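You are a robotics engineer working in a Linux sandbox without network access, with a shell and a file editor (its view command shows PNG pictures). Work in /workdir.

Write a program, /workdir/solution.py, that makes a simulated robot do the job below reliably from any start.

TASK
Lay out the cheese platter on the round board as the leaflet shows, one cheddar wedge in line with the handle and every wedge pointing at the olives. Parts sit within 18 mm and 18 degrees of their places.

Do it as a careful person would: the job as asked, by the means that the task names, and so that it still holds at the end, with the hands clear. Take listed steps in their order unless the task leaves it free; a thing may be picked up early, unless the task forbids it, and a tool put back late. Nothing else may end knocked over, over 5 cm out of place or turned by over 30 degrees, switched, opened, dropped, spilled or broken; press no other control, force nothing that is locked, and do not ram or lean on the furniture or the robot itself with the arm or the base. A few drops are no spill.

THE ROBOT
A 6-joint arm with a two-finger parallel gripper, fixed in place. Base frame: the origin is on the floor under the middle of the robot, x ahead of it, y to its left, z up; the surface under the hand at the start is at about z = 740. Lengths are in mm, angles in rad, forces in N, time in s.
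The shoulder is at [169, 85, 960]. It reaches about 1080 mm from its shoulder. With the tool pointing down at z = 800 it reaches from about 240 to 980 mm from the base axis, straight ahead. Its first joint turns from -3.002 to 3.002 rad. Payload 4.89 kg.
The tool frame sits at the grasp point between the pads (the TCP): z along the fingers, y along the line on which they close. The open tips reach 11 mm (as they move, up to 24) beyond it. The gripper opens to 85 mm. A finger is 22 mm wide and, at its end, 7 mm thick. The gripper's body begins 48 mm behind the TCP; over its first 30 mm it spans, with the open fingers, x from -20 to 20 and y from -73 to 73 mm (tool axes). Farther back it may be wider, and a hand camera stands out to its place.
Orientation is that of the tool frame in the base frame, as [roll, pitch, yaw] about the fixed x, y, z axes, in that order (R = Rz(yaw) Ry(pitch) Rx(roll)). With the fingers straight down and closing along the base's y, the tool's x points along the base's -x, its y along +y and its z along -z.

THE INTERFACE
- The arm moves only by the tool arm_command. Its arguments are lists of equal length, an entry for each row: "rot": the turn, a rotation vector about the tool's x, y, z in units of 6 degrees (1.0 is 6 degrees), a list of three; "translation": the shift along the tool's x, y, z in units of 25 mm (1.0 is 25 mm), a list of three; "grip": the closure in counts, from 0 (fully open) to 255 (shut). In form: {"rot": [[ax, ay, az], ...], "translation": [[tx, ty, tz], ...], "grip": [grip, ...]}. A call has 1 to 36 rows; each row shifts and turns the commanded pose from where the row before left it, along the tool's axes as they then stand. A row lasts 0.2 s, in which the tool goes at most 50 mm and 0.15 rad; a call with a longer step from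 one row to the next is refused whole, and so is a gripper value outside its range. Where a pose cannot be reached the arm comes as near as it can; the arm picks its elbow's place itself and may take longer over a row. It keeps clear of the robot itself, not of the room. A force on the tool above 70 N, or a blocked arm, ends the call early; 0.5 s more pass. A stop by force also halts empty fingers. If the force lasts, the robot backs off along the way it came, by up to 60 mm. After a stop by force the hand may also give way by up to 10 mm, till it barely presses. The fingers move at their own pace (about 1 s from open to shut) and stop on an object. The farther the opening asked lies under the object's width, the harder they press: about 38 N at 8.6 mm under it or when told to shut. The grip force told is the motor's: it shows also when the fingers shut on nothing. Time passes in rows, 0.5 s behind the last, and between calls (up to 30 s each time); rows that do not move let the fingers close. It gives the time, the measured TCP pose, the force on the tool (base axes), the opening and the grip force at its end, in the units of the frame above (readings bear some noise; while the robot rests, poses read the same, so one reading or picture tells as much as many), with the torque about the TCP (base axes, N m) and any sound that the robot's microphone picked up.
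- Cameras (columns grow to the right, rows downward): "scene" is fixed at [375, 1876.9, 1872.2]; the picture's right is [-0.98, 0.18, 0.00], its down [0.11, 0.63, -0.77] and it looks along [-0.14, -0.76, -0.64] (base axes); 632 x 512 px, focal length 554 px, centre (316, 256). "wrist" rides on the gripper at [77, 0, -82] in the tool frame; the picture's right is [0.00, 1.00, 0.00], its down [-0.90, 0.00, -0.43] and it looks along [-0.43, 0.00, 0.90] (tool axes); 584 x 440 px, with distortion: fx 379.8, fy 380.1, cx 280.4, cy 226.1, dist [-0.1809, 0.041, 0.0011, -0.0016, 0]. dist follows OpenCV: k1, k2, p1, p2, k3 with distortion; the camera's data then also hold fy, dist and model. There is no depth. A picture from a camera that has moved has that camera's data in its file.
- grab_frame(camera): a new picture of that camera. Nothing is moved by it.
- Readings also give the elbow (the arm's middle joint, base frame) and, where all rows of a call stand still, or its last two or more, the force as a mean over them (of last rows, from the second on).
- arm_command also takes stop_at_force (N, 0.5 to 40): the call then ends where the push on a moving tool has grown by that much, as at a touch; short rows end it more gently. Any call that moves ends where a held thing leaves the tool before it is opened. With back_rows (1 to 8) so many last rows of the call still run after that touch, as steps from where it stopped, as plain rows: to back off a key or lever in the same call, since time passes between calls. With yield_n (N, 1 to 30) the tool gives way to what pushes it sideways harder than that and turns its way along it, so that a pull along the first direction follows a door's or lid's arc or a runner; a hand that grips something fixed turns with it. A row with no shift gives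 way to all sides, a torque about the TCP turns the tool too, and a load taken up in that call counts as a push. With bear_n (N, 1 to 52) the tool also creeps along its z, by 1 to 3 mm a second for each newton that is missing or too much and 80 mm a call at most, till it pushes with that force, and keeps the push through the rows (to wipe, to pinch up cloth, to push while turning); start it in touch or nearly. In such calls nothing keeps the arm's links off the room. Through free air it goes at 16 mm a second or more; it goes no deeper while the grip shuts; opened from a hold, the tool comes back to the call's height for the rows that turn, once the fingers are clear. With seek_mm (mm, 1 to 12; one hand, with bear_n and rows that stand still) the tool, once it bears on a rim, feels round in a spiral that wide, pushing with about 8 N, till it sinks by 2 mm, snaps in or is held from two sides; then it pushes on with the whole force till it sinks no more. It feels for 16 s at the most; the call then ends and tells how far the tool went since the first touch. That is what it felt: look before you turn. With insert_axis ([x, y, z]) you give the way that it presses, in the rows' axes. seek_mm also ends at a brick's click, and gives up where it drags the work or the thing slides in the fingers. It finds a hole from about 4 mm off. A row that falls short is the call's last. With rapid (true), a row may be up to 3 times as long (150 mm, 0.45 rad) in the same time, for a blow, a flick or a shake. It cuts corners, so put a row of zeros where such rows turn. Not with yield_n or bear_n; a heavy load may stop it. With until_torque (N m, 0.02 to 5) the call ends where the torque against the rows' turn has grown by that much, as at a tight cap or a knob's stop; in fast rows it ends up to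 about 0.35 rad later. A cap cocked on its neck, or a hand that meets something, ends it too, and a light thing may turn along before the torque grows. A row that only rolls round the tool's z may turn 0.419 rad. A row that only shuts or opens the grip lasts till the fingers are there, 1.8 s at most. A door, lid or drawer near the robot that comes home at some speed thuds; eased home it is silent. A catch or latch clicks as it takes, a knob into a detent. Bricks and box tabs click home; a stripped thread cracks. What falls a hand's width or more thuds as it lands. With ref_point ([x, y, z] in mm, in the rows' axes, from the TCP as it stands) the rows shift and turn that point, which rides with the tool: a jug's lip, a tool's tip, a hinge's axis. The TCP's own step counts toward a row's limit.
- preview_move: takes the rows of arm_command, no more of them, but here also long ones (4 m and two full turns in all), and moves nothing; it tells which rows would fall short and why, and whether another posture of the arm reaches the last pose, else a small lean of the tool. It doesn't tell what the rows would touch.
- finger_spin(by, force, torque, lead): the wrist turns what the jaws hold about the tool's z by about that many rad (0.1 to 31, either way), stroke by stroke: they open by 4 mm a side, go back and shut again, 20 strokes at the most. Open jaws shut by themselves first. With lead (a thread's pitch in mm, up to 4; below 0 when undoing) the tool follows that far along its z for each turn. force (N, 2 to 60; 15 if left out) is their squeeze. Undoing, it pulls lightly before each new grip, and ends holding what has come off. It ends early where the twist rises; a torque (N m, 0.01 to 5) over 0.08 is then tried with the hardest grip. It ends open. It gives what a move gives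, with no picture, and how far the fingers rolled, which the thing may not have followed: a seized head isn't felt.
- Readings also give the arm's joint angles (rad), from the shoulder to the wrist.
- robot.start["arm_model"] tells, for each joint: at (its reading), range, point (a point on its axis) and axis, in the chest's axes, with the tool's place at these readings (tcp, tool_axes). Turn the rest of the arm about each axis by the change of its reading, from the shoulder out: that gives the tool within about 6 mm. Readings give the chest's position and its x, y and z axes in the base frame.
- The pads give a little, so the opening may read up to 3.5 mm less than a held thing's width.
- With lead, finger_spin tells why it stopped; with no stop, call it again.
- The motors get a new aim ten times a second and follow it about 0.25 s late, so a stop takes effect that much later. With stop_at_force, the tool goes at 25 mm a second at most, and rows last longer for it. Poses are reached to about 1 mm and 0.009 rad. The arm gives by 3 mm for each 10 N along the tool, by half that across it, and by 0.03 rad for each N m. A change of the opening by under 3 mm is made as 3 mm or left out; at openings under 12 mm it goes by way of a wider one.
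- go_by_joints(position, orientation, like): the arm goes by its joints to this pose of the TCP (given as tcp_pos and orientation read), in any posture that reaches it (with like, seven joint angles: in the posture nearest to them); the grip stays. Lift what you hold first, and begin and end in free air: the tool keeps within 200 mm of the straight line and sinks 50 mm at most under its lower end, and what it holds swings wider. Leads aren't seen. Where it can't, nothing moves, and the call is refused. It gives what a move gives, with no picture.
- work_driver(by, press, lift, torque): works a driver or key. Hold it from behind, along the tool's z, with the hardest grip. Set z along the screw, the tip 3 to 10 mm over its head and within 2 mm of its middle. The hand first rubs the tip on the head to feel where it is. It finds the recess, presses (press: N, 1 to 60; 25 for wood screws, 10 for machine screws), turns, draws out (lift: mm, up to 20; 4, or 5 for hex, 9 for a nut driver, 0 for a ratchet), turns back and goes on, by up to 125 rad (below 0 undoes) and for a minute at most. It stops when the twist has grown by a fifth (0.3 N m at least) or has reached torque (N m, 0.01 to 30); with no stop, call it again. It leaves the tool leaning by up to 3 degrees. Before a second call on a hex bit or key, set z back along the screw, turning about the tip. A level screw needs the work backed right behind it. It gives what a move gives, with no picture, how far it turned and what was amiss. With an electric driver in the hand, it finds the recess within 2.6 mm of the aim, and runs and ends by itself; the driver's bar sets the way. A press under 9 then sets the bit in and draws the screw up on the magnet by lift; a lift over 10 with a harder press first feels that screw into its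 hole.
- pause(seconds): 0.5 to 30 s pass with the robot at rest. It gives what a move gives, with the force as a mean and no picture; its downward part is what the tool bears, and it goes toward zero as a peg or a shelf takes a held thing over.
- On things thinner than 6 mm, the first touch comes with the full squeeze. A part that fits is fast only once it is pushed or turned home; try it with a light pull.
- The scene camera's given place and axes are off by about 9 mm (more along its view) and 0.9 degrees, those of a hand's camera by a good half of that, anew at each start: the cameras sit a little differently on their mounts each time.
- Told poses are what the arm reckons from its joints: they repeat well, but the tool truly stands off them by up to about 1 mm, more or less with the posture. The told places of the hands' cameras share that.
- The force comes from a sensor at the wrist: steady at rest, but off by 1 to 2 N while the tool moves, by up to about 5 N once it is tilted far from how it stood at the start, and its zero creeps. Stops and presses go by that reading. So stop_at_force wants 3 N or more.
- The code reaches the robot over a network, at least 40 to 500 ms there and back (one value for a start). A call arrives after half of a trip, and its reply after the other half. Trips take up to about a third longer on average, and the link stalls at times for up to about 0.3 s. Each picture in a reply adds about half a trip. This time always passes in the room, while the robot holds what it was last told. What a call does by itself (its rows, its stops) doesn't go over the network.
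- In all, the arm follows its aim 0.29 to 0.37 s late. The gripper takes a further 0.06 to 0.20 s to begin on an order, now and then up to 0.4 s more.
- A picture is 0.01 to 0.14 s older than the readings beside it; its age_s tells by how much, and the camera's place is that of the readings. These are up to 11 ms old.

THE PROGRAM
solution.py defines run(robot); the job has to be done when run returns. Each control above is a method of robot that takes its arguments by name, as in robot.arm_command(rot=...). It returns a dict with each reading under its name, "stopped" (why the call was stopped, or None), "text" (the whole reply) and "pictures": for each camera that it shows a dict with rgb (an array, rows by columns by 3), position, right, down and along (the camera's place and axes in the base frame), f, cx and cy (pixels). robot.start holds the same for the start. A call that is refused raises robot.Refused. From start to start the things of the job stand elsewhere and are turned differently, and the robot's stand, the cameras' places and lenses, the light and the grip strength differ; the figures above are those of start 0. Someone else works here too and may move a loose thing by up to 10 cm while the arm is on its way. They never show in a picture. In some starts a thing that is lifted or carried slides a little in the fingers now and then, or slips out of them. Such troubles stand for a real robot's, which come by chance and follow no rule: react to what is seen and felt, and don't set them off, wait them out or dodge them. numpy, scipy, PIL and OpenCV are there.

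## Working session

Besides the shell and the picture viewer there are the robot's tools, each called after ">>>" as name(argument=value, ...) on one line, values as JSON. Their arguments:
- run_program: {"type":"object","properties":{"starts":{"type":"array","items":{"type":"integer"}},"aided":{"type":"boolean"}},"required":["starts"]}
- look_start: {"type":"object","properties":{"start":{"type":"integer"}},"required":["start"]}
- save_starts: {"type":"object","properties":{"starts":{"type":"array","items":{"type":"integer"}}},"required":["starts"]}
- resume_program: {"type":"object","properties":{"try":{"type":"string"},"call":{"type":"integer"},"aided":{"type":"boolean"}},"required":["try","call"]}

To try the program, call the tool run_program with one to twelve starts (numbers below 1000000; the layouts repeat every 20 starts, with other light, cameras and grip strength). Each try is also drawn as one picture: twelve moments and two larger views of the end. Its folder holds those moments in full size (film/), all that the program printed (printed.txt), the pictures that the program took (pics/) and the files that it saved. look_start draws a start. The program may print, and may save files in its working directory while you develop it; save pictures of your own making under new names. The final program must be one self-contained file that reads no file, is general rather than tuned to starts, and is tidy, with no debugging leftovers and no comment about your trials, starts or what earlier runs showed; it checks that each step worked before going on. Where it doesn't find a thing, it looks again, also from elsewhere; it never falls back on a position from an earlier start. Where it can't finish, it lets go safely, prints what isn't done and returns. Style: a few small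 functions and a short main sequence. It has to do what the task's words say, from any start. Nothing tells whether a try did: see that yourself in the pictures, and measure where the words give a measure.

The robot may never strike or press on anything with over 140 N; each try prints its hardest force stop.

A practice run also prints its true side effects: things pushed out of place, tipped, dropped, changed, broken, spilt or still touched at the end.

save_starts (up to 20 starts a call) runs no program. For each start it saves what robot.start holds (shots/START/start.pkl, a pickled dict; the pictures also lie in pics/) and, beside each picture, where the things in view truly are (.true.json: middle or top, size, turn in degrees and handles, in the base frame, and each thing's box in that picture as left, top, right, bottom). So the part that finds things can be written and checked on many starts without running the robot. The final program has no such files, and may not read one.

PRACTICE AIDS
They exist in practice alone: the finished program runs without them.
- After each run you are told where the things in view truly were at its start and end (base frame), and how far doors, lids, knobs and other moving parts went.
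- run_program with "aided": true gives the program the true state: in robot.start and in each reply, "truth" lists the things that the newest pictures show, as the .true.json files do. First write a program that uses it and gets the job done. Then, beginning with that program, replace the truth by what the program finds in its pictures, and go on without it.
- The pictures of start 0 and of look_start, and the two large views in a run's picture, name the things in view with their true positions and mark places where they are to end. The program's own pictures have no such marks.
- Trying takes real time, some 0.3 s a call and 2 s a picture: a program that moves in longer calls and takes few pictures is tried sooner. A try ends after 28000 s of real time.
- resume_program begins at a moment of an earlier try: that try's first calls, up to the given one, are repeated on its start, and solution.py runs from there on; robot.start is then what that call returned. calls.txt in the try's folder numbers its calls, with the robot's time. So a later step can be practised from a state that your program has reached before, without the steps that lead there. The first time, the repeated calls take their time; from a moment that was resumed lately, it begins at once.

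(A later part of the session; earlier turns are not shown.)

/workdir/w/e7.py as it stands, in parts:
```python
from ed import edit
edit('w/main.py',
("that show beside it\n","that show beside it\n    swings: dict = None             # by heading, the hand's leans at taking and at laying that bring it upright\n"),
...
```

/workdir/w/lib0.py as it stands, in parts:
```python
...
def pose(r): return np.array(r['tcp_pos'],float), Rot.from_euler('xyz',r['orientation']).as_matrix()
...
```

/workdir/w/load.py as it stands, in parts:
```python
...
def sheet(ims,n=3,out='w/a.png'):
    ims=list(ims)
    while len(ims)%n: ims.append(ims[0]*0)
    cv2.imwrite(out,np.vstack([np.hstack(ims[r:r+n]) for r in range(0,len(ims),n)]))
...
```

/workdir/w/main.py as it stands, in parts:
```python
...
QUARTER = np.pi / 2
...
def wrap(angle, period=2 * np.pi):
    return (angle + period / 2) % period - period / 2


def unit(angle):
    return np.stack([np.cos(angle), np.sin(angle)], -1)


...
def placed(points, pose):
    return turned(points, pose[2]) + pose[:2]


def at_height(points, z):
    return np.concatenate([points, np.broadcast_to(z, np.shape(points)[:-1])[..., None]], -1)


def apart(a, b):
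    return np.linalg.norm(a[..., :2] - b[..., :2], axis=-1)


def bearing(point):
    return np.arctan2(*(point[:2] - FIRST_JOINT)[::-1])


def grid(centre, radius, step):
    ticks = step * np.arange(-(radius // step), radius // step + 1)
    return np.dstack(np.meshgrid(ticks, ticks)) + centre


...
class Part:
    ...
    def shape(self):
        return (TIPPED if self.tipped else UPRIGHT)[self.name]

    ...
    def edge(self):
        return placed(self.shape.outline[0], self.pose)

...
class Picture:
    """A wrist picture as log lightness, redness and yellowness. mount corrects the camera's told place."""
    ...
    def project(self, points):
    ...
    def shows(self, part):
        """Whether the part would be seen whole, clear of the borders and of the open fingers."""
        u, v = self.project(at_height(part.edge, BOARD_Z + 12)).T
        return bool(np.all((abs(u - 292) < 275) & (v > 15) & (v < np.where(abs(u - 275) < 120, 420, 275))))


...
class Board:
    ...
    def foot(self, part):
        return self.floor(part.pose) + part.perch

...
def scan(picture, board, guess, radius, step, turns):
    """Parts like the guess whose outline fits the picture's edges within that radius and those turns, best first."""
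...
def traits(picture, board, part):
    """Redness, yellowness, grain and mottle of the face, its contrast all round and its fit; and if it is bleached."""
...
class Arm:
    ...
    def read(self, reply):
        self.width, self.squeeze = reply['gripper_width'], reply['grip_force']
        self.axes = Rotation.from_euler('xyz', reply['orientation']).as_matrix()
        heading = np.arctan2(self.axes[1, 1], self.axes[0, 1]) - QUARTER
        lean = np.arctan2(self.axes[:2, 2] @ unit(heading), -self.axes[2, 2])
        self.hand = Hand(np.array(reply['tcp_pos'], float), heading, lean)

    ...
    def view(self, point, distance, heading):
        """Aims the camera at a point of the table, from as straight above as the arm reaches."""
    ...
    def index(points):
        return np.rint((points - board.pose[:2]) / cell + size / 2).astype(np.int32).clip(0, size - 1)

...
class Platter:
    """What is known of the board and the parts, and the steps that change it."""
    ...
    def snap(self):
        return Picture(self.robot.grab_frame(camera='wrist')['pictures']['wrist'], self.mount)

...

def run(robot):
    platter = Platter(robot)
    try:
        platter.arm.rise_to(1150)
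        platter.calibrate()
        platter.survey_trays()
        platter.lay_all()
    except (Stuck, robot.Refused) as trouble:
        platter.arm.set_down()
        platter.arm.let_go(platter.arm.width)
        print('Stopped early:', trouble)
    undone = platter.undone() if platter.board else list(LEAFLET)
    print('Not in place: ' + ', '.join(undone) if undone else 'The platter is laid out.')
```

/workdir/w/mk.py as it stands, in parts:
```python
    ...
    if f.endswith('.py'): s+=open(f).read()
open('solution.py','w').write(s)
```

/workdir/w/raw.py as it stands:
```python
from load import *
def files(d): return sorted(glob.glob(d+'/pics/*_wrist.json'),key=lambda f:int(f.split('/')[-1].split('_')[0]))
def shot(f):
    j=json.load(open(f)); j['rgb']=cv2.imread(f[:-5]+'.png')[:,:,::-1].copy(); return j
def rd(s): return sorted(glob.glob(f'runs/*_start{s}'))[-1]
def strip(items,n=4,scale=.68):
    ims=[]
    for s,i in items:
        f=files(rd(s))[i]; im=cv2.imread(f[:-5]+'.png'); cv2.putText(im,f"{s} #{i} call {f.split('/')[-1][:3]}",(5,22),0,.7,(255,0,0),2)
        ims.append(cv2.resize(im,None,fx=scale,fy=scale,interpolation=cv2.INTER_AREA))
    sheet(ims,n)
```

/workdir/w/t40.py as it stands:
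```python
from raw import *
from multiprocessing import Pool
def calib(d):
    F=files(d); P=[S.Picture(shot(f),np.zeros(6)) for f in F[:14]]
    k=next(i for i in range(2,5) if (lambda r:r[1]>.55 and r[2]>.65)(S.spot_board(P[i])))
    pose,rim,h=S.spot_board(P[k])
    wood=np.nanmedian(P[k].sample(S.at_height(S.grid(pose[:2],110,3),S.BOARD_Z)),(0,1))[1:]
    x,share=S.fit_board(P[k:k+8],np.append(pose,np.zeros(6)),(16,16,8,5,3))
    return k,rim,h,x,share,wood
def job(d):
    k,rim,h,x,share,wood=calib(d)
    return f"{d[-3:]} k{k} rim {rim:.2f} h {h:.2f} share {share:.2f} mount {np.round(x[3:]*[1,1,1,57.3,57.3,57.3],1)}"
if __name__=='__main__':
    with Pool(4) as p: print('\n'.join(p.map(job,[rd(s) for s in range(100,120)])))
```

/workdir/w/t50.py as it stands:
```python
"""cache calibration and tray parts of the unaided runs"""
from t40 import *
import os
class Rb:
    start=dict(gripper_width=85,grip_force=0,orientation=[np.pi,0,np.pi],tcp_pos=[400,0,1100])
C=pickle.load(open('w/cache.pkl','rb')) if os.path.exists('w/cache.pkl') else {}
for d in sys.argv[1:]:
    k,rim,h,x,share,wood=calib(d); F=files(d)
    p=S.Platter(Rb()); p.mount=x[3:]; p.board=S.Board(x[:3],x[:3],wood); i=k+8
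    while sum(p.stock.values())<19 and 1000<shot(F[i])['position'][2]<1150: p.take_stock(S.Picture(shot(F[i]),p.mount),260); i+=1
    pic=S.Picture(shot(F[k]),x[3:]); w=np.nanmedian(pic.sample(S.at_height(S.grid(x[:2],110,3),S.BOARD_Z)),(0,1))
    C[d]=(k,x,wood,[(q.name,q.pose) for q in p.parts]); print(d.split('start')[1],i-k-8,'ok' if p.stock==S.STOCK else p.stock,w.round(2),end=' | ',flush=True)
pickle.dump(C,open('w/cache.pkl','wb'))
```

View /workdir/runs/047_start120919/film.png

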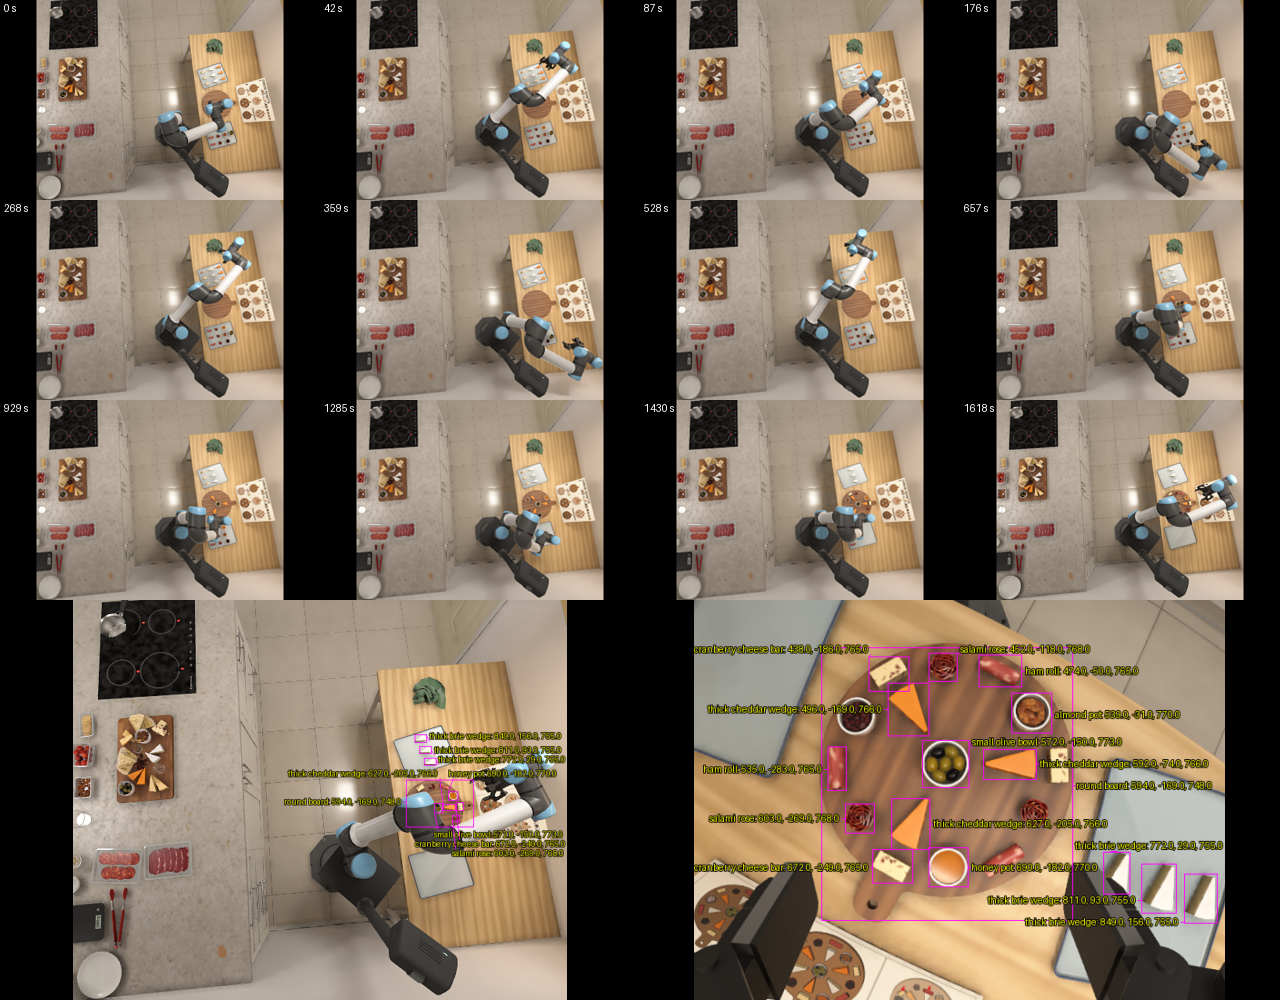

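```bash
cd /workdir; export OMP_NUM_THREADS=1 OPENBLAS_NUM_THREADS=1; cat > w/t54.py <<'E'
from t40 import *
np.set_printoptions(precision=3,suppress=True,linewidth=200)
d=rd(120919); k,rim,h,x,share,wood=calib(d); F=files(d); b=S.Board(x[:3],x[:3],wood); print('k',k,'wood',wood,'mount',x[3:],'board',x[:3],len(F))
n=0
for i in range(k+8,len(F)):
    pic=S.Picture(shot(F[i]),x[3:])
    for q in [(772,29),(811,93),(849,156)]:
        part=S.Part('brie',np.array([*q,0.]))
        if not pic.shows(part) or S.apart(part.pose,pic.centre)>260: continue
        r=S.scan(pic,b,part,10,2,np.arange(0,360,7.5))[:1]
        if not r: print(i,q,'none'); continue
        for m in S.scan(pic,b,r[0],8,.75,np.arange(-9,10,1.5))[:1]:
            t,bl=S.traits(pic,b,m); lo,hi=(m.looks+S.BLEACHED if bl else m.looks).T; u,v=pic.project(S.at_height(m.pose[:2],b.foot(m)+m.shape.seen_at)).astype(int)
            print(i,round(pic.place[2]),m.pose.round(1),t,bl,'OUT',np.flatnonzero((t<lo)|(t>hi)),'rgb',pic.shot['rgb'][v,u]); n+=1
    if n>30: break
strip([(120919,k+8),(120919,k+9),(120919,k),(120919,k+10)],2,1.0)
E
python w/t54.py
```

```text
k 2 wood [0.32  0.314] mount [ 2.231  3.297  3.509 -0.004  0.004  0.   ] board [ 572.421 -150.384   -0.787] 162
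10 1140 [770.   29.    5.7] [-0.32  -0.313  0.002  0.003  0.002  0.406] True OUT [4 5] rgb [255 255 255]
10 (811, 93) none
17 1137 [770.   29.    5.7] [-0.32  -0.314  0.003  0.003  0.002  0.41 ] True OUT [4 5] rgb [255 255 255]
17 (811, 93) none
19 1141 [770.5  28.5   5.7] [-0.32  -0.314  0.002  0.002  0.001  0.363] True OUT [4 5] rgb [255 255 255]
19 (811, 93) none
19 (849, 156) none
21 (772, 29) none
21 (811, 93) none
21 1146 [847.5 155.5   5.8] [-0.32  -0.314  0.002  0.003  0.001  0.337] True OUT [4 5] rgb [253 253 253]
23 (772, 29) none
23 1146 [805.2  95.5   5.7] [-0.32  -0.313  0.002  0.004  0.001  0.35 ] True OUT [4 5] rgb [255 255 255]
26 1092 [770.5  29.8   5.7] [-0.32  -0.314  0.002  0.002  0.068  0.489] True OUT [] rgb [255 255 255]
26 1092 [809.8  92.2   5.7] [-0.32  -0.314  0.002  0.003  0.07   0.506] True OUT [] rgb [254 255 255]
26 1092 [847.8 155.2   5.8] [-0.319 -0.314  0.003  0.002  0.064  0.476] True OUT [5] rgb [255 255 255]
27 (811, 93) none
27 (849, 156) none
42 1139 [770.   29.    5.7] [-0.32  -0.314  0.002  0.003  0.002  0.419] True OUT [4 5] rgb [255 255 255]
42 (811, 93) none
43 (772, 29) none
43 (811, 93) none
43 (849, 156) none
44 (772, 29) none
44 (811, 93) none
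44 (849, 156) none
45 1094 [770.5  29.    5.7] [-0.319 -0.314  0.002  0.003  0.076  0.535] True OUT [] rgb [254 255 254]
45 1094 [809.   92.2   5.7] [-0.32  -0.314  0.002  0.003  0.076  0.543] True OUT [] rgb [252 253 254]
45 1094 [847.8 155.2   5.8] [-0.32  -0.314  0.002  0.002  0.071  0.507] True OUT [] rgb [255 255 255]
46 (811, 93) none
47 1091 [806.2  95.    5.7] [-0.32  -0.313  0.002  0.003  0.001  0.332] True OUT [4 5] rgb [255 255 255]
47 1091 [845.8 157.2   5.8] [-0.32  -0.314  0.002  0.003  0.001  0.296] True OUT [4 5] rgb [254 254 255]
60 916 [764.2  30.2   5.7] [-0.319 -0.27   0.003  0.046  0.025  0.386] True OUT [5] rgb [254 254 234]
62 1138 [763.8  27.2   2. ] [-0.319 -0.31   0.006  0.079  0.003  0.309] True OUT [4 5] rgb [253 255 254]
62 (811, 93) none
63 (772, 29) none
63 (811, 93) none
63 1145 [845.8 147.2   2.1] [-0.318 -0.309  0.006  0.212  0.004  0.284] True OUT [3 4 5] rgb [253 254 254]
64 1145 [764.8  30.5   5.7] [-0.319 -0.313  0.003  0.004  0.002  0.379] True OUT [4 5] rgb [255 255 255]
64 (811, 93) none
65 1138 [770.8  29.    5.7] [-0.32  -0.314  0.002  0.003  0.002  0.404] True OUT [4 5] rgb [255 255 255]
65 (811, 93) none
65 (849, 156) none
66 (772, 29) none
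66 (811, 93) none
66 (849, 156) none
67 (772, 29) none
67 1146 [809.   92.2   5.7] [-0.319 -0.314  0.002  0.003  0.002  0.311] True OUT [4 5] rgb [254 252 254]
67 1146 [847.  156.    5.8] [-0.32  -0.314  0.003  0.003  0.002  0.365] True OUT [4 5] rgb [255 255 255]
68 1093 [771.2  29.    5.7] [-0.32  -0.314  0.002  0.002  0.076  0.54 ] True OUT [] rgb [255 255 255]
68 1093 [809.   92.2   5.7] [-0.319 -0.314  0.002  0.003  0.077  0.55 ] True OUT [] rgb [255 255 255]
68 1093 [847.8 155.2   5.8] [-0.32  -0.314  0.002  0.003  0.072  0.51 ] True OUT [] rgb [253 253 254]
69 (772, 29) none
69 1145 [804.5  95.5   5.7] [-0.319 -0.314  0.002  0.003  0.001  0.355] True OUT [4 5] rgb [252 252 253]
70 (811, 93) none
153 (772, 29) none
153 1144 [804.5  95.5   5.7] [-0.32  -0.313  0.002  0.004  0.001  0.35 ] True OUT [4 5] rgb [252 252 252]
155 1140 [770.   29.    5.7] [-0.32  -0.314  0.002  0.003  0.001  0.369] True OUT [4 5] rgb [255 255 255]
155 (811, 93) none
155 (849, 156) none
```

View /workdir/w/a.png

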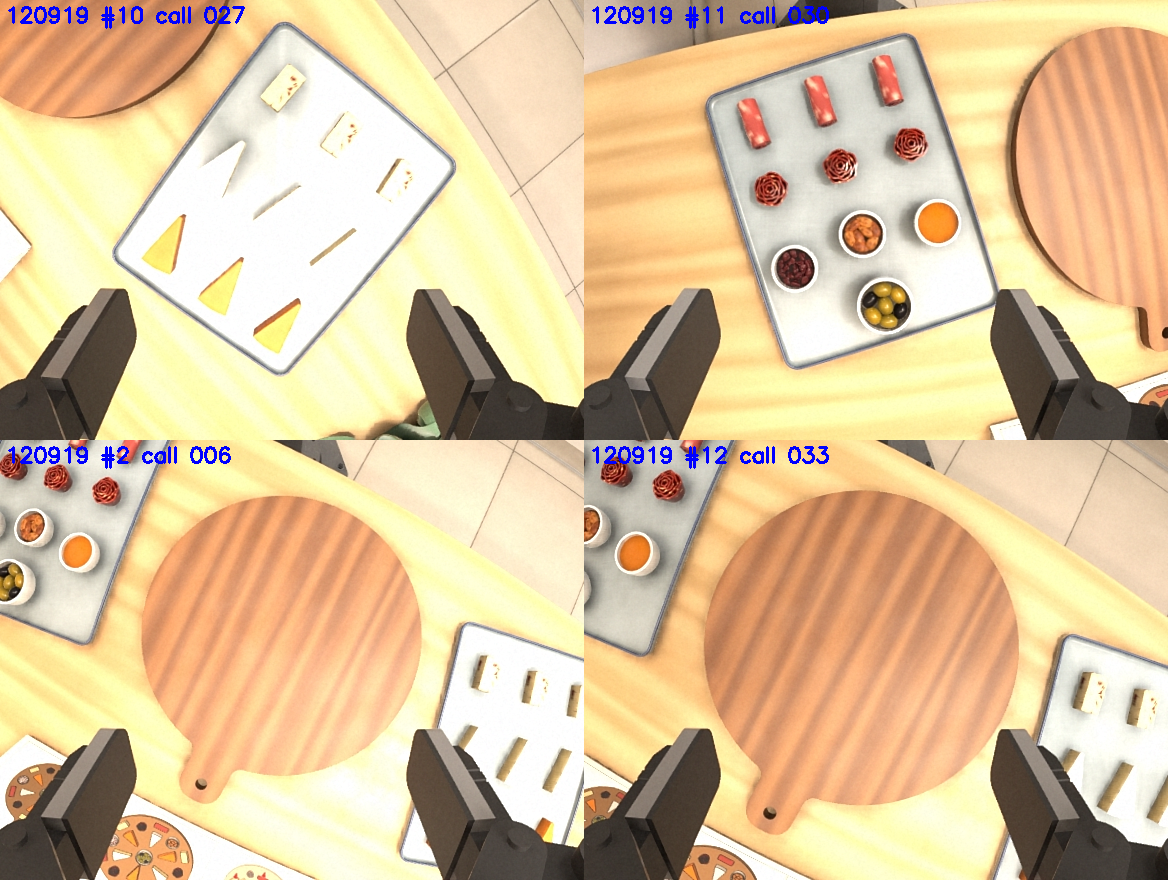

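```bash
cd /workdir; export OMP_NUM_THREADS=1 OPENBLAS_NUM_THREADS=1; cat > w/t55.py <<'E'
from t40 import *
d=rd(120919); F=files(d)
for i in list(range(10,30))+list(range(42,72)):
    j=shot(F[i]); a=np.array(j['along']); print(i,np.round(j['position']),'tilt',round(np.degrees(np.arccos(-a[2]))),'az',round(np.degrees(np.arctan2(a[1],a[0]))),'mean',j['rgb'].mean().round(),'med',np.median(j['rgb']),'clip',(j['rgb'].min(2)>250).mean().round(2))
strip([(120919,i) for i in (26,45,46,47,60,61,68,43,27,21,23,50)],4,.66)
E
python w/t55.py
```

```text
10 [ 754.   76. 1140.] tilt 10 az 8 mean 206.0 med 237.0 clip 0.16
11 [ 348. -399. 1145.] tilt 0 az -171 mean 183.0 med 195.0 clip 0.02
12 [ 587. -155. 1145.] tilt 0 az -90 mean 178.0 med 187.0 clip 0.02
13 [ 571. -170. 1145.] tilt 0 az 99 mean 185.0 med 196.0 clip 0.05
14 [ 580. -135. 1145.] tilt 0 az -77 mean 175.0 med 184.0 clip 0.04
15 [ 571. -170. 1145.] tilt 0 az -83 mean 182.0 med 190.0 clip 0.04
16 [ 420.  -12. 1144.] tilt 0 az 38 mean 171.0 med 186.0 clip 0.03
17 [ 756.   76. 1137.] tilt 10 az 8 mean 203.0 med 230.0 clip 0.16
18 [ 347. -398. 1145.] tilt 0 az -23 mean 184.0 med 197.0 clip 0.03
19 [ 812.   64. 1141.] tilt 0 az -126 mean 204.0 med 238.0 clip 0.17
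20 [ 326. -395. 1145.] tilt 0 az 163 mean 178.0 med 194.0 clip 0.03
21 [ 806.  100. 1146.] tilt 0 az 19 mean 194.0 med 210.0 clip 0.11
22 [ 355. -379. 1144.] tilt 0 az 129 mean 182.0 med 202.0 clip 0.03
23 [ 695.  187. 1146.] tilt 0 az 15 mean 197.0 med 221.0 clip 0.13
24 [ 204. -276. 1145.] tilt 0 az 52 mean 168.0 med 183.0 clip 0.05
25 [ 375. -517. 1145.] tilt 0 az -179 mean 187.0 med 204.0 clip 0.02
26 [ 871.  202. 1092.] tilt 30 az -73 mean 201.0 med 227.0 clip 0.09
27 [ 828.  343. 1092.] tilt 30 az -62 mean 196.0 med 219.0 clip 0.08
28 [ 216. -502. 1142.] tilt 0 az 89 mean 196.0 med 226.0 clip 0.1
29 [ 375. -385.  913.] tilt 26 az -60 mean 179.0 med 194.0 clip 0.12
42 [ 755.   76. 1139.] tilt 10 az 8 mean 204.0 med 234.0 clip 0.16
43 [ 812.   65. 1144.] tilt 0 az -179 mean 205.0 med 242.0 clip 0.18
44 [ 807.  100. 1145.] tilt 0 az -33 mean 203.0 med 228.0 clip 0.13
45 [ 872.  200. 1094.] tilt 30 az -72 mean 194.0 med 214.0 clip 0.06
46 [ 694.  186. 1145.] tilt 0 az 62 mean 196.0 med 219.0 clip 0.14
47 [ 828.  344. 1091.] tilt 30 az -63 mean 193.0 med 213.0 clip 0.06
48 [ 316. -437.  912.] tilt 26 az -30 mean 167.0 med 180.0 clip 0.12
49 [ 316. -440.  886.] tilt 26 az -30 mean 166.0 med 180.0 clip 0.15
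50 [ 613. -162. 1194.] tilt 0 az -113 mean 189.0 med 204.0 clip 0.07
51 [783.   7. 917.] tilt 25 az -23 mean 197.0 med 245.0 clip 0.25
52 [782.   5. 891.] tilt 25 az -22 mean 191.0 med 228.0 clip 0.19
53 [ 612. -164. 1194.] tilt 0 az 30 mean 181.0 med 193.0 clip 0.04
54 [824.  76. 915.] tilt 25 az -27 mean 197.0 med 237.0 clip 0.24
55 [824.  75. 891.] tilt 25 az -27 mean 197.0 med 239.0 clip 0.29
56 [ 616. -162. 1194.] tilt 0 az -175 mean 188.0 med 203.0 clip 0.06
57 [866. 144. 918.] tilt 26 az -32 mean 197.0 med 219.0 clip 0.15
58 [864. 144. 890.] tilt 26 az -32 mean 193.0 med 210.0 clip 0.15
59 [ 615. -165. 1194.] tilt 0 az 113 mean 188.0 med 203.0 clip 0.06
60 [706.  71. 916.] tilt 25 az -35 mean 198.0 med 252.0 clip 0.42
61 [ 612. -163. 1195.] tilt 0 az -60 mean 181.0 med 194.0 clip 0.04
62 [ 719.   25. 1138.] tilt 10 az 3 mean 194.0 med 218.0 clip 0.19
63 [ 774.   12. 1145.] tilt 0 az -81 mean 202.0 med 237.0 clip 0.2
64 [ 773.   46. 1145.] tilt 0 az -70 mean 193.0 med 210.0 clip 0.14
65 [ 755.   76. 1138.] tilt 10 az 8 mean 202.0 med 232.0 clip 0.17
66 [ 812.   66. 1145.] tilt 0 az -86 mean 204.0 med 243.0 clip 0.2
67 [ 808.  100. 1146.] tilt 0 az 90 mean 194.0 med 209.0 clip 0.13
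68 [ 870.  200. 1093.] tilt 30 az -72 mean 194.0 med 213.0 clip 0.1
69 [ 695.  186. 1145.] tilt 0 az 20 mean 191.0 med 210.0 clip 0.14
70 [ 828.  343. 1092.] tilt 30 az -62 mean 198.0 med 222.0 clip 0.1
71 [ 573. -170. 1146.] tilt 0 az 103 mean 178.0 med 186.0 clip 0.06
```

View /workdir/w/a.png

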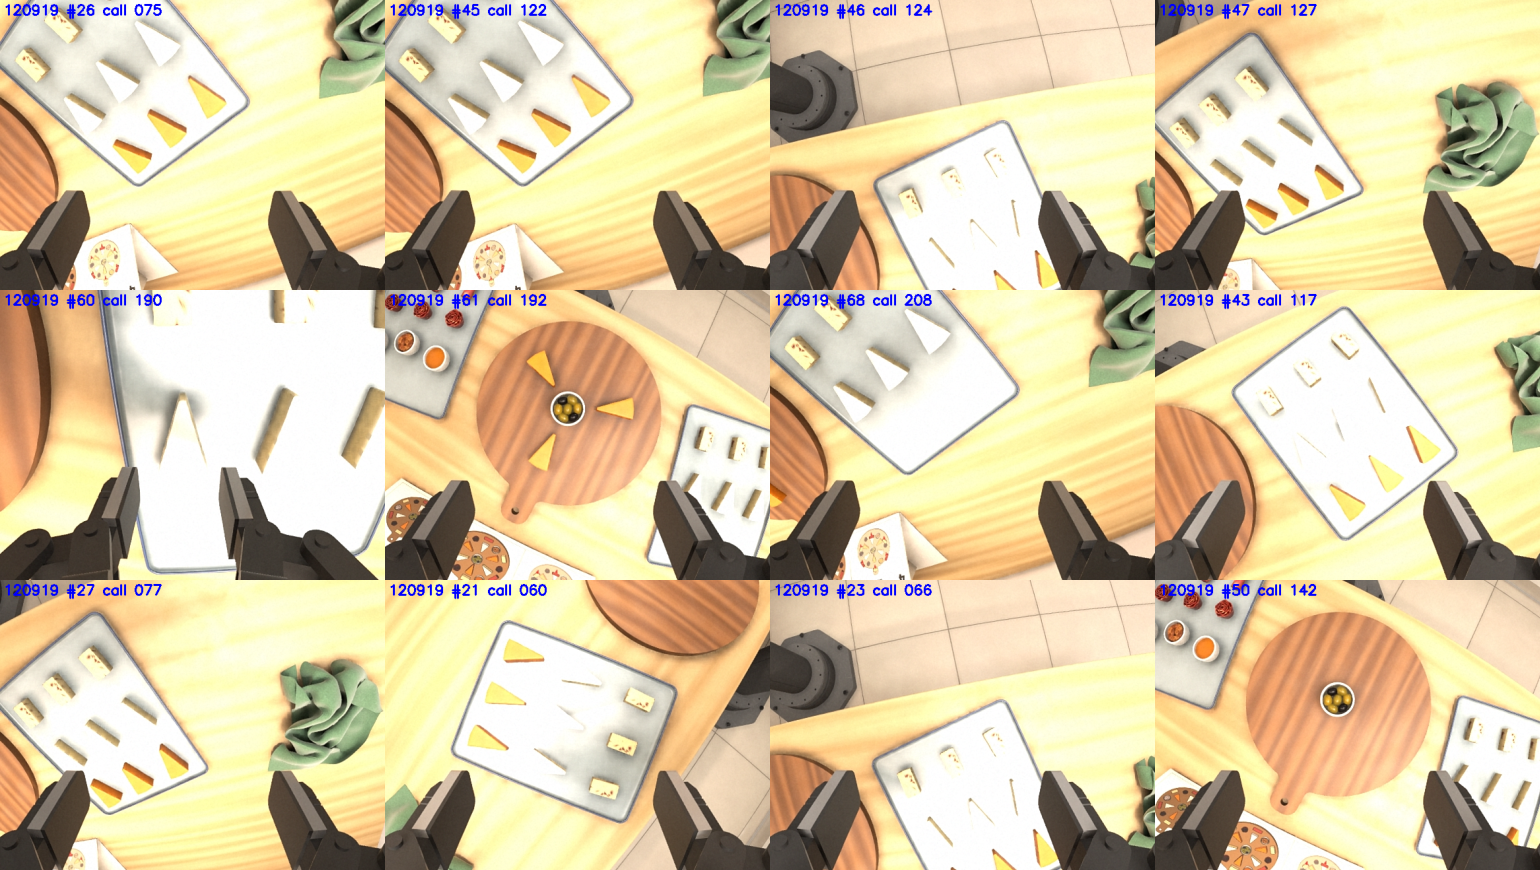

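```bash
cd /workdir; export OMP_NUM_THREADS=1 OPENBLAS_NUM_THREADS=1; python w/t50.py runs/047_* 2>&1 | cut -c1-1500; echo; cat > w/t56.py <<'E'
from t40 import *
C=pickle.load(open('w/cache.pkl','rb'))
out=[]
for d,(k,x,wood,parts) in C.items():
    F=files(d); r=[]
    for i,y in ((k+8,330),(k+9,-330)):
        j=shot(F[i]); pic=S.Picture(j,x[3:]); uv=pic.project(S.at_height(S.placed(S.grid(np.array([0,y]),90,4).reshape(-1,2),x[:3]),744.)).round().astype(int)
        px=j['rgb'][uv[:,1].clip(0,439),uv[:,0].clip(0,583)]; r+= [int(np.median(px.min(1))), round(float((px.min(1)>249).mean()),2)]
    j=json.load(open(d+'/pics/000_wrist.json')); im=cv2.imread(d+'/pics/000_wrist.png')
    br=[round(np.degrees(S.wrap(p[2]-x[2]))) for n,p in parts if n=='brie']
    out.append((max(r[0],r[2]),d.split('start')[1],r,int(im.mean()),round(float((im.max(2)>252).mean()),2),br))
for o in sorted(out,reverse=True)[:14]: print(*o[1:])
print([ (o[0]) for o in sorted(out,reverse=True)])
print(sorted(a for o in out for a in o[5]))
d=rd(120919); F=files(d); k,x,wood,_=C[d]; ims=[]
for i in (10,19,21,43,23,27,60,61,51,54,66,13):
    j=shot(F[i]); pic=S.Picture(j,x[3:]); cells=S.grid(np.array([811,93.]),110,.6)
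    uv=pic.project(S.at_height(cells,766.)).astype(np.float32); im=cv2.remap(j['rgb'][:,:,::-1].copy(),uv,None,cv2.INTER_LINEAR)
    im=(255*(im/255.)**2.5).astype(np.uint8)
    for q in [(770.8,29),(809.2,92.2),(847.8,155.2)]:
        for p in S.Part('brie',np.array([*q,5.72])).edge[::3]: cv2.circle(im,tuple(np.rint((p-cells[0,0])/.6).astype(int).tolist()),0,(255,0,0),-1)
    cv2.putText(im,str(i),(5,22),0,.7,(0,0,255),2); ims.append(im)
sheet(ims,4)
E
python w/t56.py
```

```text
109818 2 ok [4.55 0.31 0.25] | 120919 19 Counter({'rose': 3, 'cheddar': 3, 'bar': 3, 'ham': 3, 'olives': 1, 'honey': 1, 'brie': 1, 'almonds': 1}) [5.24 0.32 0.31] | 21010 2 ok [4.54 0.29 0.24] | 32111 2 ok [4.67 0.35 0.33] | 43212 2 ok [4.76 0.28 0.24] | 54313 2 ok [4.81 0.31 0.29] | 65414 2 ok [4.67 0.36 0.29] | 76515 2 ok [4.57 0.29 0.24] | 87616 2 ok [4.56 0.37 0.36] | 98717 2 ok [4.46 0.41 0.39] | 

120919 [254, 0.77, 206, 0.04] 183 0.31 [11]
65414 [226, 0.02, 137, 0.0] 133 0.03 [-2, 4, 1]
6705 [217, 0.03, 135, 0.0] 133 0.0 [-6, -9, -12]
10109 [217, 0.0, 148, 0.0] 144 0.03 [10, 12, 6]
9008 [215, 0.0, 149, 0.01] 123 0.01 [-5, 1, -2]
115 [208, 0.0, 139, 0.0] 131 0.0 [0, -3, -6]
43212 [206, 0.0, 138, 0.0] 136 0.0 [9, 6, 4]
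8907 [203, 0.0, 145, 0.0] 129 0.0 [-3, -6, -9]
54313 [199, 0.0, 131, 0.0] 137 0.0 [6, 0, 3]
117 [198, 0.0, 111, 0.0] 141 0.04 [11, 8, 5]
5604 [197, 0.0, 130, 0.0] 138 0.01 [8, 5, 2]
110 [197, 0.0, 119, 0.0] 114 0.0 [9, 6, 3]
32111 [194, 0.0, 122, 0.0] 116 0.0 [11, 8, 5]
2301 [194, 0.0, 126, 0.0] 122 0.0 [-3, -9, -6]
[254, 226, 217, 217, 215, 208, 206, 203, 199, 198, 197, 197, 194, 194, 194, 191, 187, 185, 185, 184, 180, 179, 178, 173, 173, 171, 171, 170, 170, 169, 168, 167, 162, 158, 157, 156, 149, 148, 118, 65]
[-12, -12, -11, -10, -9, -9, -9, -9, -9, -9, -9, -8, -8, -7, -6, -6, -6, -6, -6, -6, -6, -6, -6, -6, -5, -5, -5, -5, -5, -5, -4, -3, -3, -3, -3, -3, -3, -3, -3, -2, -2, -2, -2, -2, -2, -2, 0, 0, 0, 0, 0, 0, 0, 0, 0, 0, 1, 1, 1, 1, 1, 2, 2, 3, 3, 3, 3, 3, 3, 3, 3, 3, 4, 4, 4, 4, 4, 5, 5, 5, 5, 5, 6, 6, 6, 6, 6, 6, 6, 6, 6, 6, 6, 6, 7, 8, 8, 8, 9, 9, 9, 9, 9, 9, 10, 10, 10, 11, 11, 11, 11, 12, 12, 13, 16]
```

View /workdir/w/a.png

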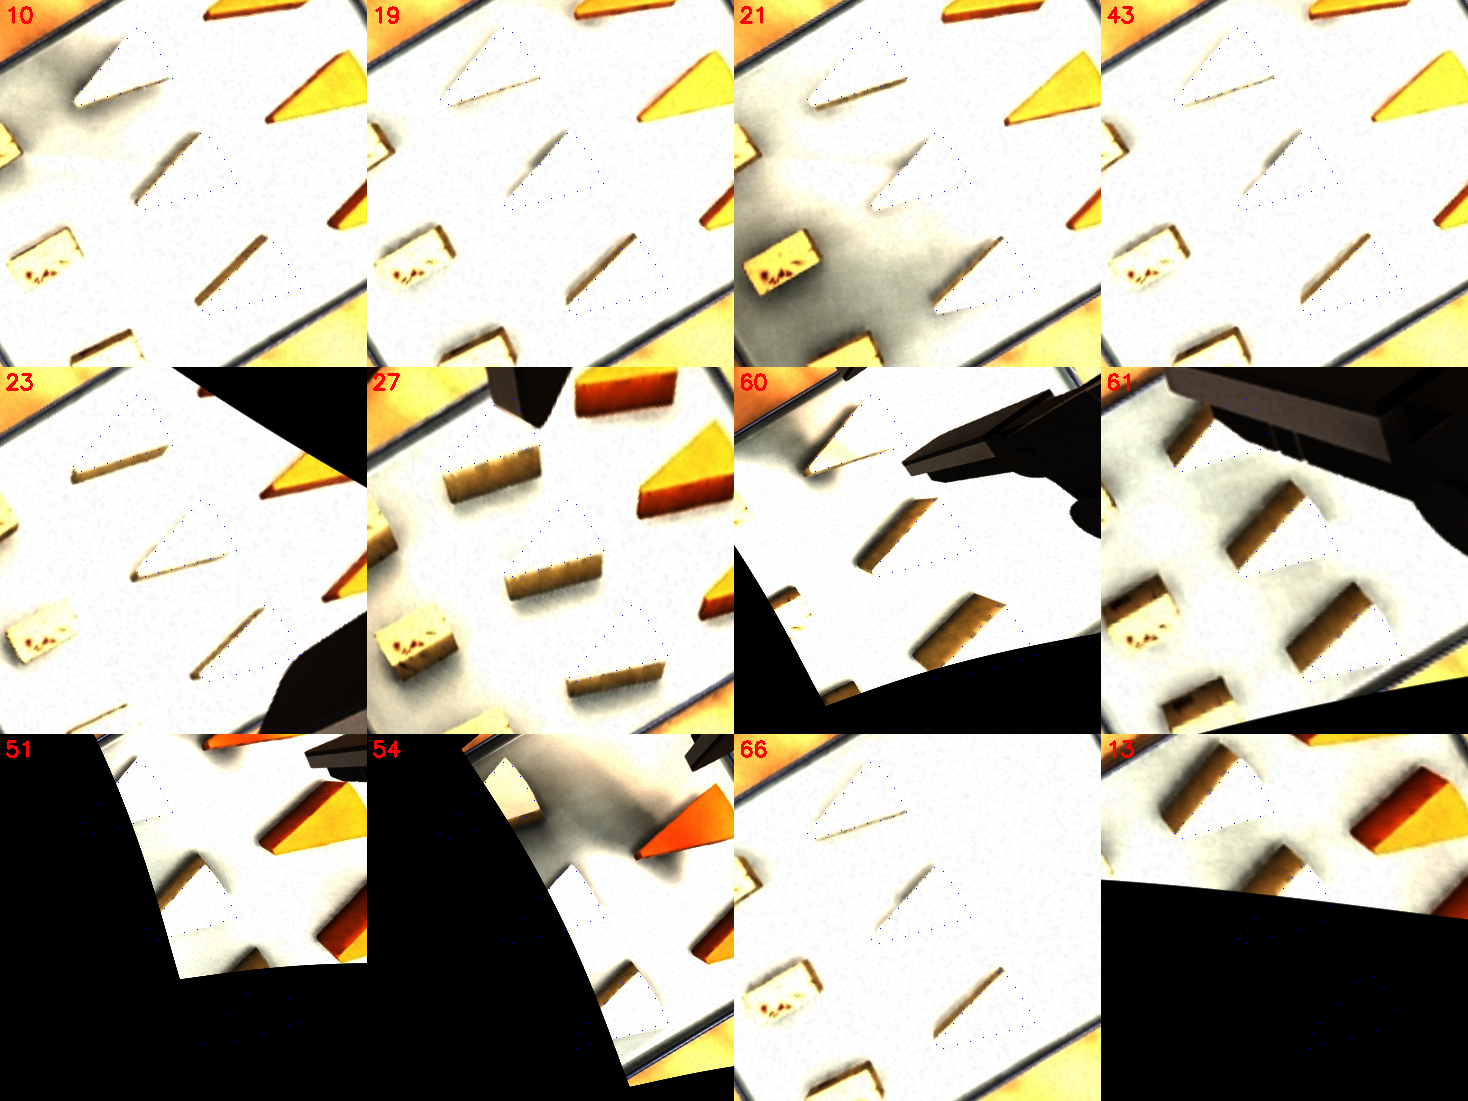

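>>> save_starts(starts=[300,301,302,303,304,305,306,307,308,309,310,311,312,313,314,315,316,317,318,319])

```text
shots/300: start.pkl, pics/000_scene.true.json, pics/000_wrist.true.json
shots/301: start.pkl, pics/000_scene.true.json, pics/000_wrist.true.json
shots/302: start.pkl, pics/000_scene.true.json, pics/000_wrist.true.json
shots/303: start.pkl, pics/000_scene.true.json, pics/000_wrist.true.json
shots/304: start.pkl, pics/000_scene.true.json, pics/000_wrist.true.json
shots/305: start.pkl, pics/000_scene.true.json, pics/000_wrist.true.json
shots/306: start.pkl, pics/000_scene.true.json, pics/000_wrist.true.json
shots/307: start.pkl, pics/000_scene.true.json, pics/000_wrist.true.json
shots/308: start.pkl, pics/000_scene.true.json, pics/000_wrist.true.json
shots/309: start.pkl, pics/000_scene.true.json, pics/000_wrist.true.json
shots/310: start.pkl, pics/000_scene.true.json, pics/000_wrist.true.json
shots/311: start.pkl, pics/000_scene.true.json, pics/000_wrist.true.json
shots/312: start.pkl, pics/000_scene.true.json, pics/000_wrist.true.json
shots/313: start.pkl, pics/000_scene.true.json, pics/000_wrist.true.json
shots/314: start.pkl, pics/000_scene.true.json, pics/000_wrist.true.json
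shots/315: start.pkl, pics/000_scene.true.json, pics/000_wrist.true.json
shots/316: start.pkl, pics/000_scene.true.json, pics/000_wrist.true.json
shots/317: start.pkl, pics/000_scene.true.json, pics/000_wrist.true.json
shots/318: start.pkl, pics/000_scene.true.json, pics/000_wrist.true.json
shots/319: start.pkl, pics/000_scene.true.json, pics/000_wrist.true.json
```

>>> save_starts(starts=[320,321,322,323,324,325,326,327,328,329,330,331,332,333,334,335,336,337,338,339])

```text
shots/320: start.pkl, pics/000_scene.true.json, pics/000_wrist.true.json
shots/321: start.pkl, pics/000_scene.true.json, pics/000_wrist.true.json
shots/322: start.pkl, pics/000_scene.true.json, pics/000_wrist.true.json
shots/323: start.pkl, pics/000_scene.true.json, pics/000_wrist.true.json
shots/324: start.pkl, pics/000_scene.true.json, pics/000_wrist.true.json
shots/325: start.pkl, pics/000_scene.true.json, pics/000_wrist.true.json
shots/326: start.pkl, pics/000_scene.true.json, pics/000_wrist.true.json
shots/327: start.pkl, pics/000_scene.true.json, pics/000_wrist.true.json
shots/328: start.pkl, pics/000_scene.true.json, pics/000_wrist.true.json
shots/329: start.pkl, pics/000_scene.true.json, pics/000_wrist.true.json
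shots/330: start.pkl, pics/000_scene.true.json, pics/000_wrist.true.json
shots/331: start.pkl, pics/000_scene.true.json, pics/000_wrist.true.json
shots/332: start.pkl, pics/000_scene.true.json, pics/000_wrist.true.json
shots/333: start.pkl, pics/000_scene.true.json, pics/000_wrist.true.json
shots/334: start.pkl, pics/000_scene.true.json, pics/000_wrist.true.json
shots/335: start.pkl, pics/000_scene.true.json, pics/000_wrist.true.json
shots/336: start.pkl, pics/000_scene.true.json, pics/000_wrist.true.json
shots/337: start.pkl, pics/000_scene.true.json, pics/000_wrist.true.json
shots/338: start.pkl, pics/000_scene.true.json, pics/000_wrist.true.json
shots/339: start.pkl, pics/000_scene.true.json, pics/000_wrist.true.json
```

>>> save_starts(starts=[340,341,342,343,344,345,346,347,348,349,350,351,352,353,354,355,356,357,358,359])

```text
shots/340: start.pkl, pics/000_scene.true.json, pics/000_wrist.true.json
shots/341: start.pkl, pics/000_scene.true.json, pics/000_wrist.true.json
shots/342: start.pkl, pics/000_scene.true.json, pics/000_wrist.true.json
shots/343: start.pkl, pics/000_scene.true.json, pics/000_wrist.true.json
shots/344: start.pkl, pics/000_scene.true.json, pics/000_wrist.true.json
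shots/345: start.pkl, pics/000_scene.true.json, pics/000_wrist.true.json
shots/346: start.pkl, pics/000_scene.true.json, pics/000_wrist.true.json
shots/347: start.pkl, pics/000_scene.true.json, pics/000_wrist.true.json
shots/348: start.pkl, pics/000_scene.true.json, pics/000_wrist.true.json
shots/349: start.pkl, pics/000_scene.true.json, pics/000_wrist.true.json
shots/350: start.pkl, pics/000_scene.true.json, pics/000_wrist.true.json
shots/351: start.pkl, pics/000_scene.true.json, pics/000_wrist.true.json
shots/352: start.pkl, pics/000_scene.true.json, pics/000_wrist.true.json
shots/353: start.pkl, pics/000_scene.true.json, pics/000_wrist.true.json
shots/354: start.pkl, pics/000_scene.true.json, pics/000_wrist.true.json
shots/355: start.pkl, pics/000_scene.true.json, pics/000_wrist.true.json
shots/356: start.pkl, pics/000_scene.true.json, pics/000_wrist.true.json
shots/357: start.pkl, pics/000_scene.true.json, pics/000_wrist.true.json
shots/358: start.pkl, pics/000_scene.true.json, pics/000_wrist.true.json
shots/359: start.pkl, pics/000_scene.true.json, pics/000_wrist.true.json
```

>>> save_starts(starts=[360,361,362,363,364,365,366,367,368,369,370,371,372,373,374,375,376,377,378,379])

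```text
shots/360: start.pkl, pics/000_scene.true.json, pics/000_wrist.true.json
shots/361: start.pkl, pics/000_scene.true.json, pics/000_wrist.true.json
shots/362: start.pkl, pics/000_scene.true.json, pics/000_wrist.true.json
shots/363: start.pkl, pics/000_scene.true.json, pics/000_wrist.true.json
shots/364: start.pkl, pics/000_scene.true.json, pics/000_wrist.true.json
shots/365: start.pkl, pics/000_scene.true.json, pics/000_wrist.true.json
shots/366: start.pkl, pics/000_scene.true.json, pics/000_wrist.true.json
shots/367: start.pkl, pics/000_scene.true.json, pics/000_wrist.true.json
shots/368: start.pkl, pics/000_scene.true.json, pics/000_wrist.true.json
shots/369: start.pkl, pics/000_scene.true.json, pics/000_wrist.true.json
shots/370: start.pkl, pics/000_scene.true.json, pics/000_wrist.true.json
shots/371: start.pkl, pics/000_scene.true.json, pics/000_wrist.true.json
shots/372: start.pkl, pics/000_scene.true.json, pics/000_wrist.true.json
shots/373: start.pkl, pics/000_scene.true.json, pics/000_wrist.true.json
shots/374: start.pkl, pics/000_scene.true.json, pics/000_wrist.true.json
shots/375: start.pkl, pics/000_scene.true.json, pics/000_wrist.true.json
shots/376: start.pkl, pics/000_scene.true.json, pics/000_wrist.true.json
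shots/377: start.pkl, pics/000_scene.true.json, pics/000_wrist.true.json
shots/378: start.pkl, pics/000_scene.true.json, pics/000_wrist.true.json
shots/379: start.pkl, pics/000_scene.true.json, pics/000_wrist.true.json
```

>>> save_starts(starts=[380,381,382,383,384,385,386,387,388,389,390,391,392,393,394,395,396,397,398,399])

```text
shots/380: start.pkl, pics/000_scene.true.json, pics/000_wrist.true.json
shots/381: start.pkl, pics/000_scene.true.json, pics/000_wrist.true.json
shots/382: start.pkl, pics/000_scene.true.json, pics/000_wrist.true.json
shots/383: start.pkl, pics/000_scene.true.json, pics/000_wrist.true.json
shots/384: start.pkl, pics/000_scene.true.json, pics/000_wrist.true.json
shots/385: start.pkl, pics/000_scene.true.json, pics/000_wrist.true.json
shots/386: start.pkl, pics/000_scene.true.json, pics/000_wrist.true.json
shots/387: start.pkl, pics/000_scene.true.json, pics/000_wrist.true.json
shots/388: start.pkl, pics/000_scene.true.json, pics/000_wrist.true.json
shots/389: start.pkl, pics/000_scene.true.json, pics/000_wrist.true.json
shots/390: start.pkl, pics/000_scene.true.json, pics/000_wrist.true.json
shots/391: start.pkl, pics/000_scene.true.json, pics/000_wrist.true.json
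shots/392: start.pkl, pics/000_scene.true.json, pics/000_wrist.true.json
shots/393: start.pkl, pics/000_scene.true.json, pics/000_wrist.true.json
shots/394: start.pkl, pics/000_scene.true.json, pics/000_wrist.true.json
shots/395: start.pkl, pics/000_scene.true.json, pics/000_wrist.true.json
shots/396: start.pkl, pics/000_scene.true.json, pics/000_wrist.true.json
shots/397: start.pkl, pics/000_scene.true.json, pics/000_wrist.true.json
shots/398: start.pkl, pics/000_scene.true.json, pics/000_wrist.true.json
shots/399: start.pkl, pics/000_scene.true.json, pics/000_wrist.true.json
```

```bash
cd /workdir; cat > w/t57.py <<'E'
from load import *
R=[]
for f in glob.glob('shots/*/pics/000_wrist.png')+glob.glob('runs/04[2-9]*/pics/000_wrist.png'):
    im=cv2.imread(f); n=f.split('/')[1].split('start')[-1]; g=im.astype(float)
    hf=np.abs(cv2.Laplacian(g.mean(2),cv2.CV_64F))[:280]; m=g[:280].mean((0,1))
    R.append((round(m.mean()),n,round(float((im.max(2)>252).mean()),2),round(float(np.log(m[2]/m[0])),2),round(float(np.median(hf)/m.mean()*100),1),f))
R.sort(reverse=True); print(len(R))
print('bright',[r[:3] for r in R[:14]]); print('dark',[r[:3] for r in R[-8:]])
print('warm',[(r[1],r[3]) for r in sorted(R,key=lambda r:-r[3])[:6]],'cold',[(r[1],r[3]) for r in sorted(R,key=lambda r:r[3])[:6]])
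print('noisy',[(r[1],r[4]) for r in sorted(R,key=lambda r:-r[4])[:6]])
ims=[]
for r in R[:10]+R[-5:]:
    im=cv2.resize(cv2.imread(r[-1]),None,fx=.5,fy=.5,interpolation=cv2.INTER_AREA); cv2.putText(im,r[1],(5,22),0,.7,(255,0,0),2); ims.append(im)
sheet(ims,5)
E
python w/t57.py
```

```text
182
bright [(195, '120919', 0.31), (164, '330', 0.01), (160, '300', 0.0), (157, '307', 0.0), (156, '10109', 0.03), (156, '10109', 0.03), (156, '10109', 0.03), (155, '335', 0.05), (155, '332', 0.0), (154, '350', 0.02), (154, '102', 0.01), (153, '319', 0.02), (152, '380', 0.0), (151, '393', 0.02)]
dark [(102, '314', 0.0), (100, '387', 0.0), (100, '315', 0.0), (100, '205', 0.0), (98, '336', 0.0), (96, '353', 0.0), (95, '318', 0.0), (91, '112', 0.0)]
warm [('316', 0.59), ('16', 0.56), ('385', 0.54), ('373', 0.53), ('209', 0.53), ('375', 0.52)] cold [('114', 0.12), ('300', 0.16), ('113', 0.16), ('387', 0.16), ('104', 0.17), ('348', 0.18)]
noisy [('213', 4.8), ('301', 4.7), ('100', 4.5), ('8', 4.5), ('109818', 4.5), ('388', 4.4)]
```

View /workdir/w/a.png

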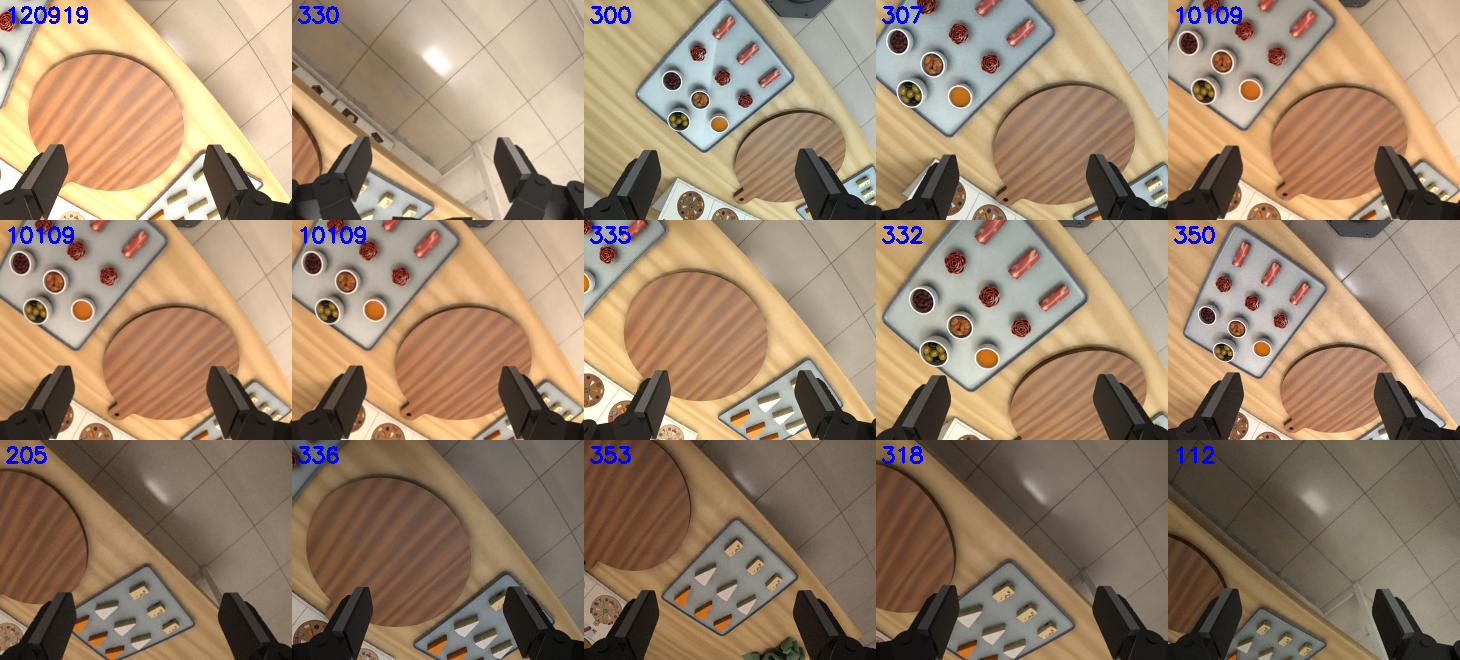

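```bash
cd /workdir; cp w/main.py w/main_v7.py; sed -n 28,33p runs/047_start120919/calls.txt | cut -c1-150; python - <<'E'
s=open('w/main.py').read()
s=s[:s.index('def run(robot):')]+'''def run(robot):
    p = Platter(robot)
    for point, distance in (((811, 93), 390), ((771, 29), 250), ((848, 155), 250), ((347, -398), 390)):
        point = np.array(point, float)
        heading = bearing(point)
        for side in unit(heading + QUARTER * np.arange(4)):
            print(p.arm.view(point + 0.38 * distance * side, distance, heading), p.arm.hand.point.round(), end=' ')
            p.snap()
'''
open('solution.py','w').write(s)
E
```

```text
28 86.6 s arm_command
29 87.0 s grab_frame
30 102.3 s arm_command
31 102.7 s grab_frame
32 114.6 s arm_command
33 115.0 s grab_frame
```

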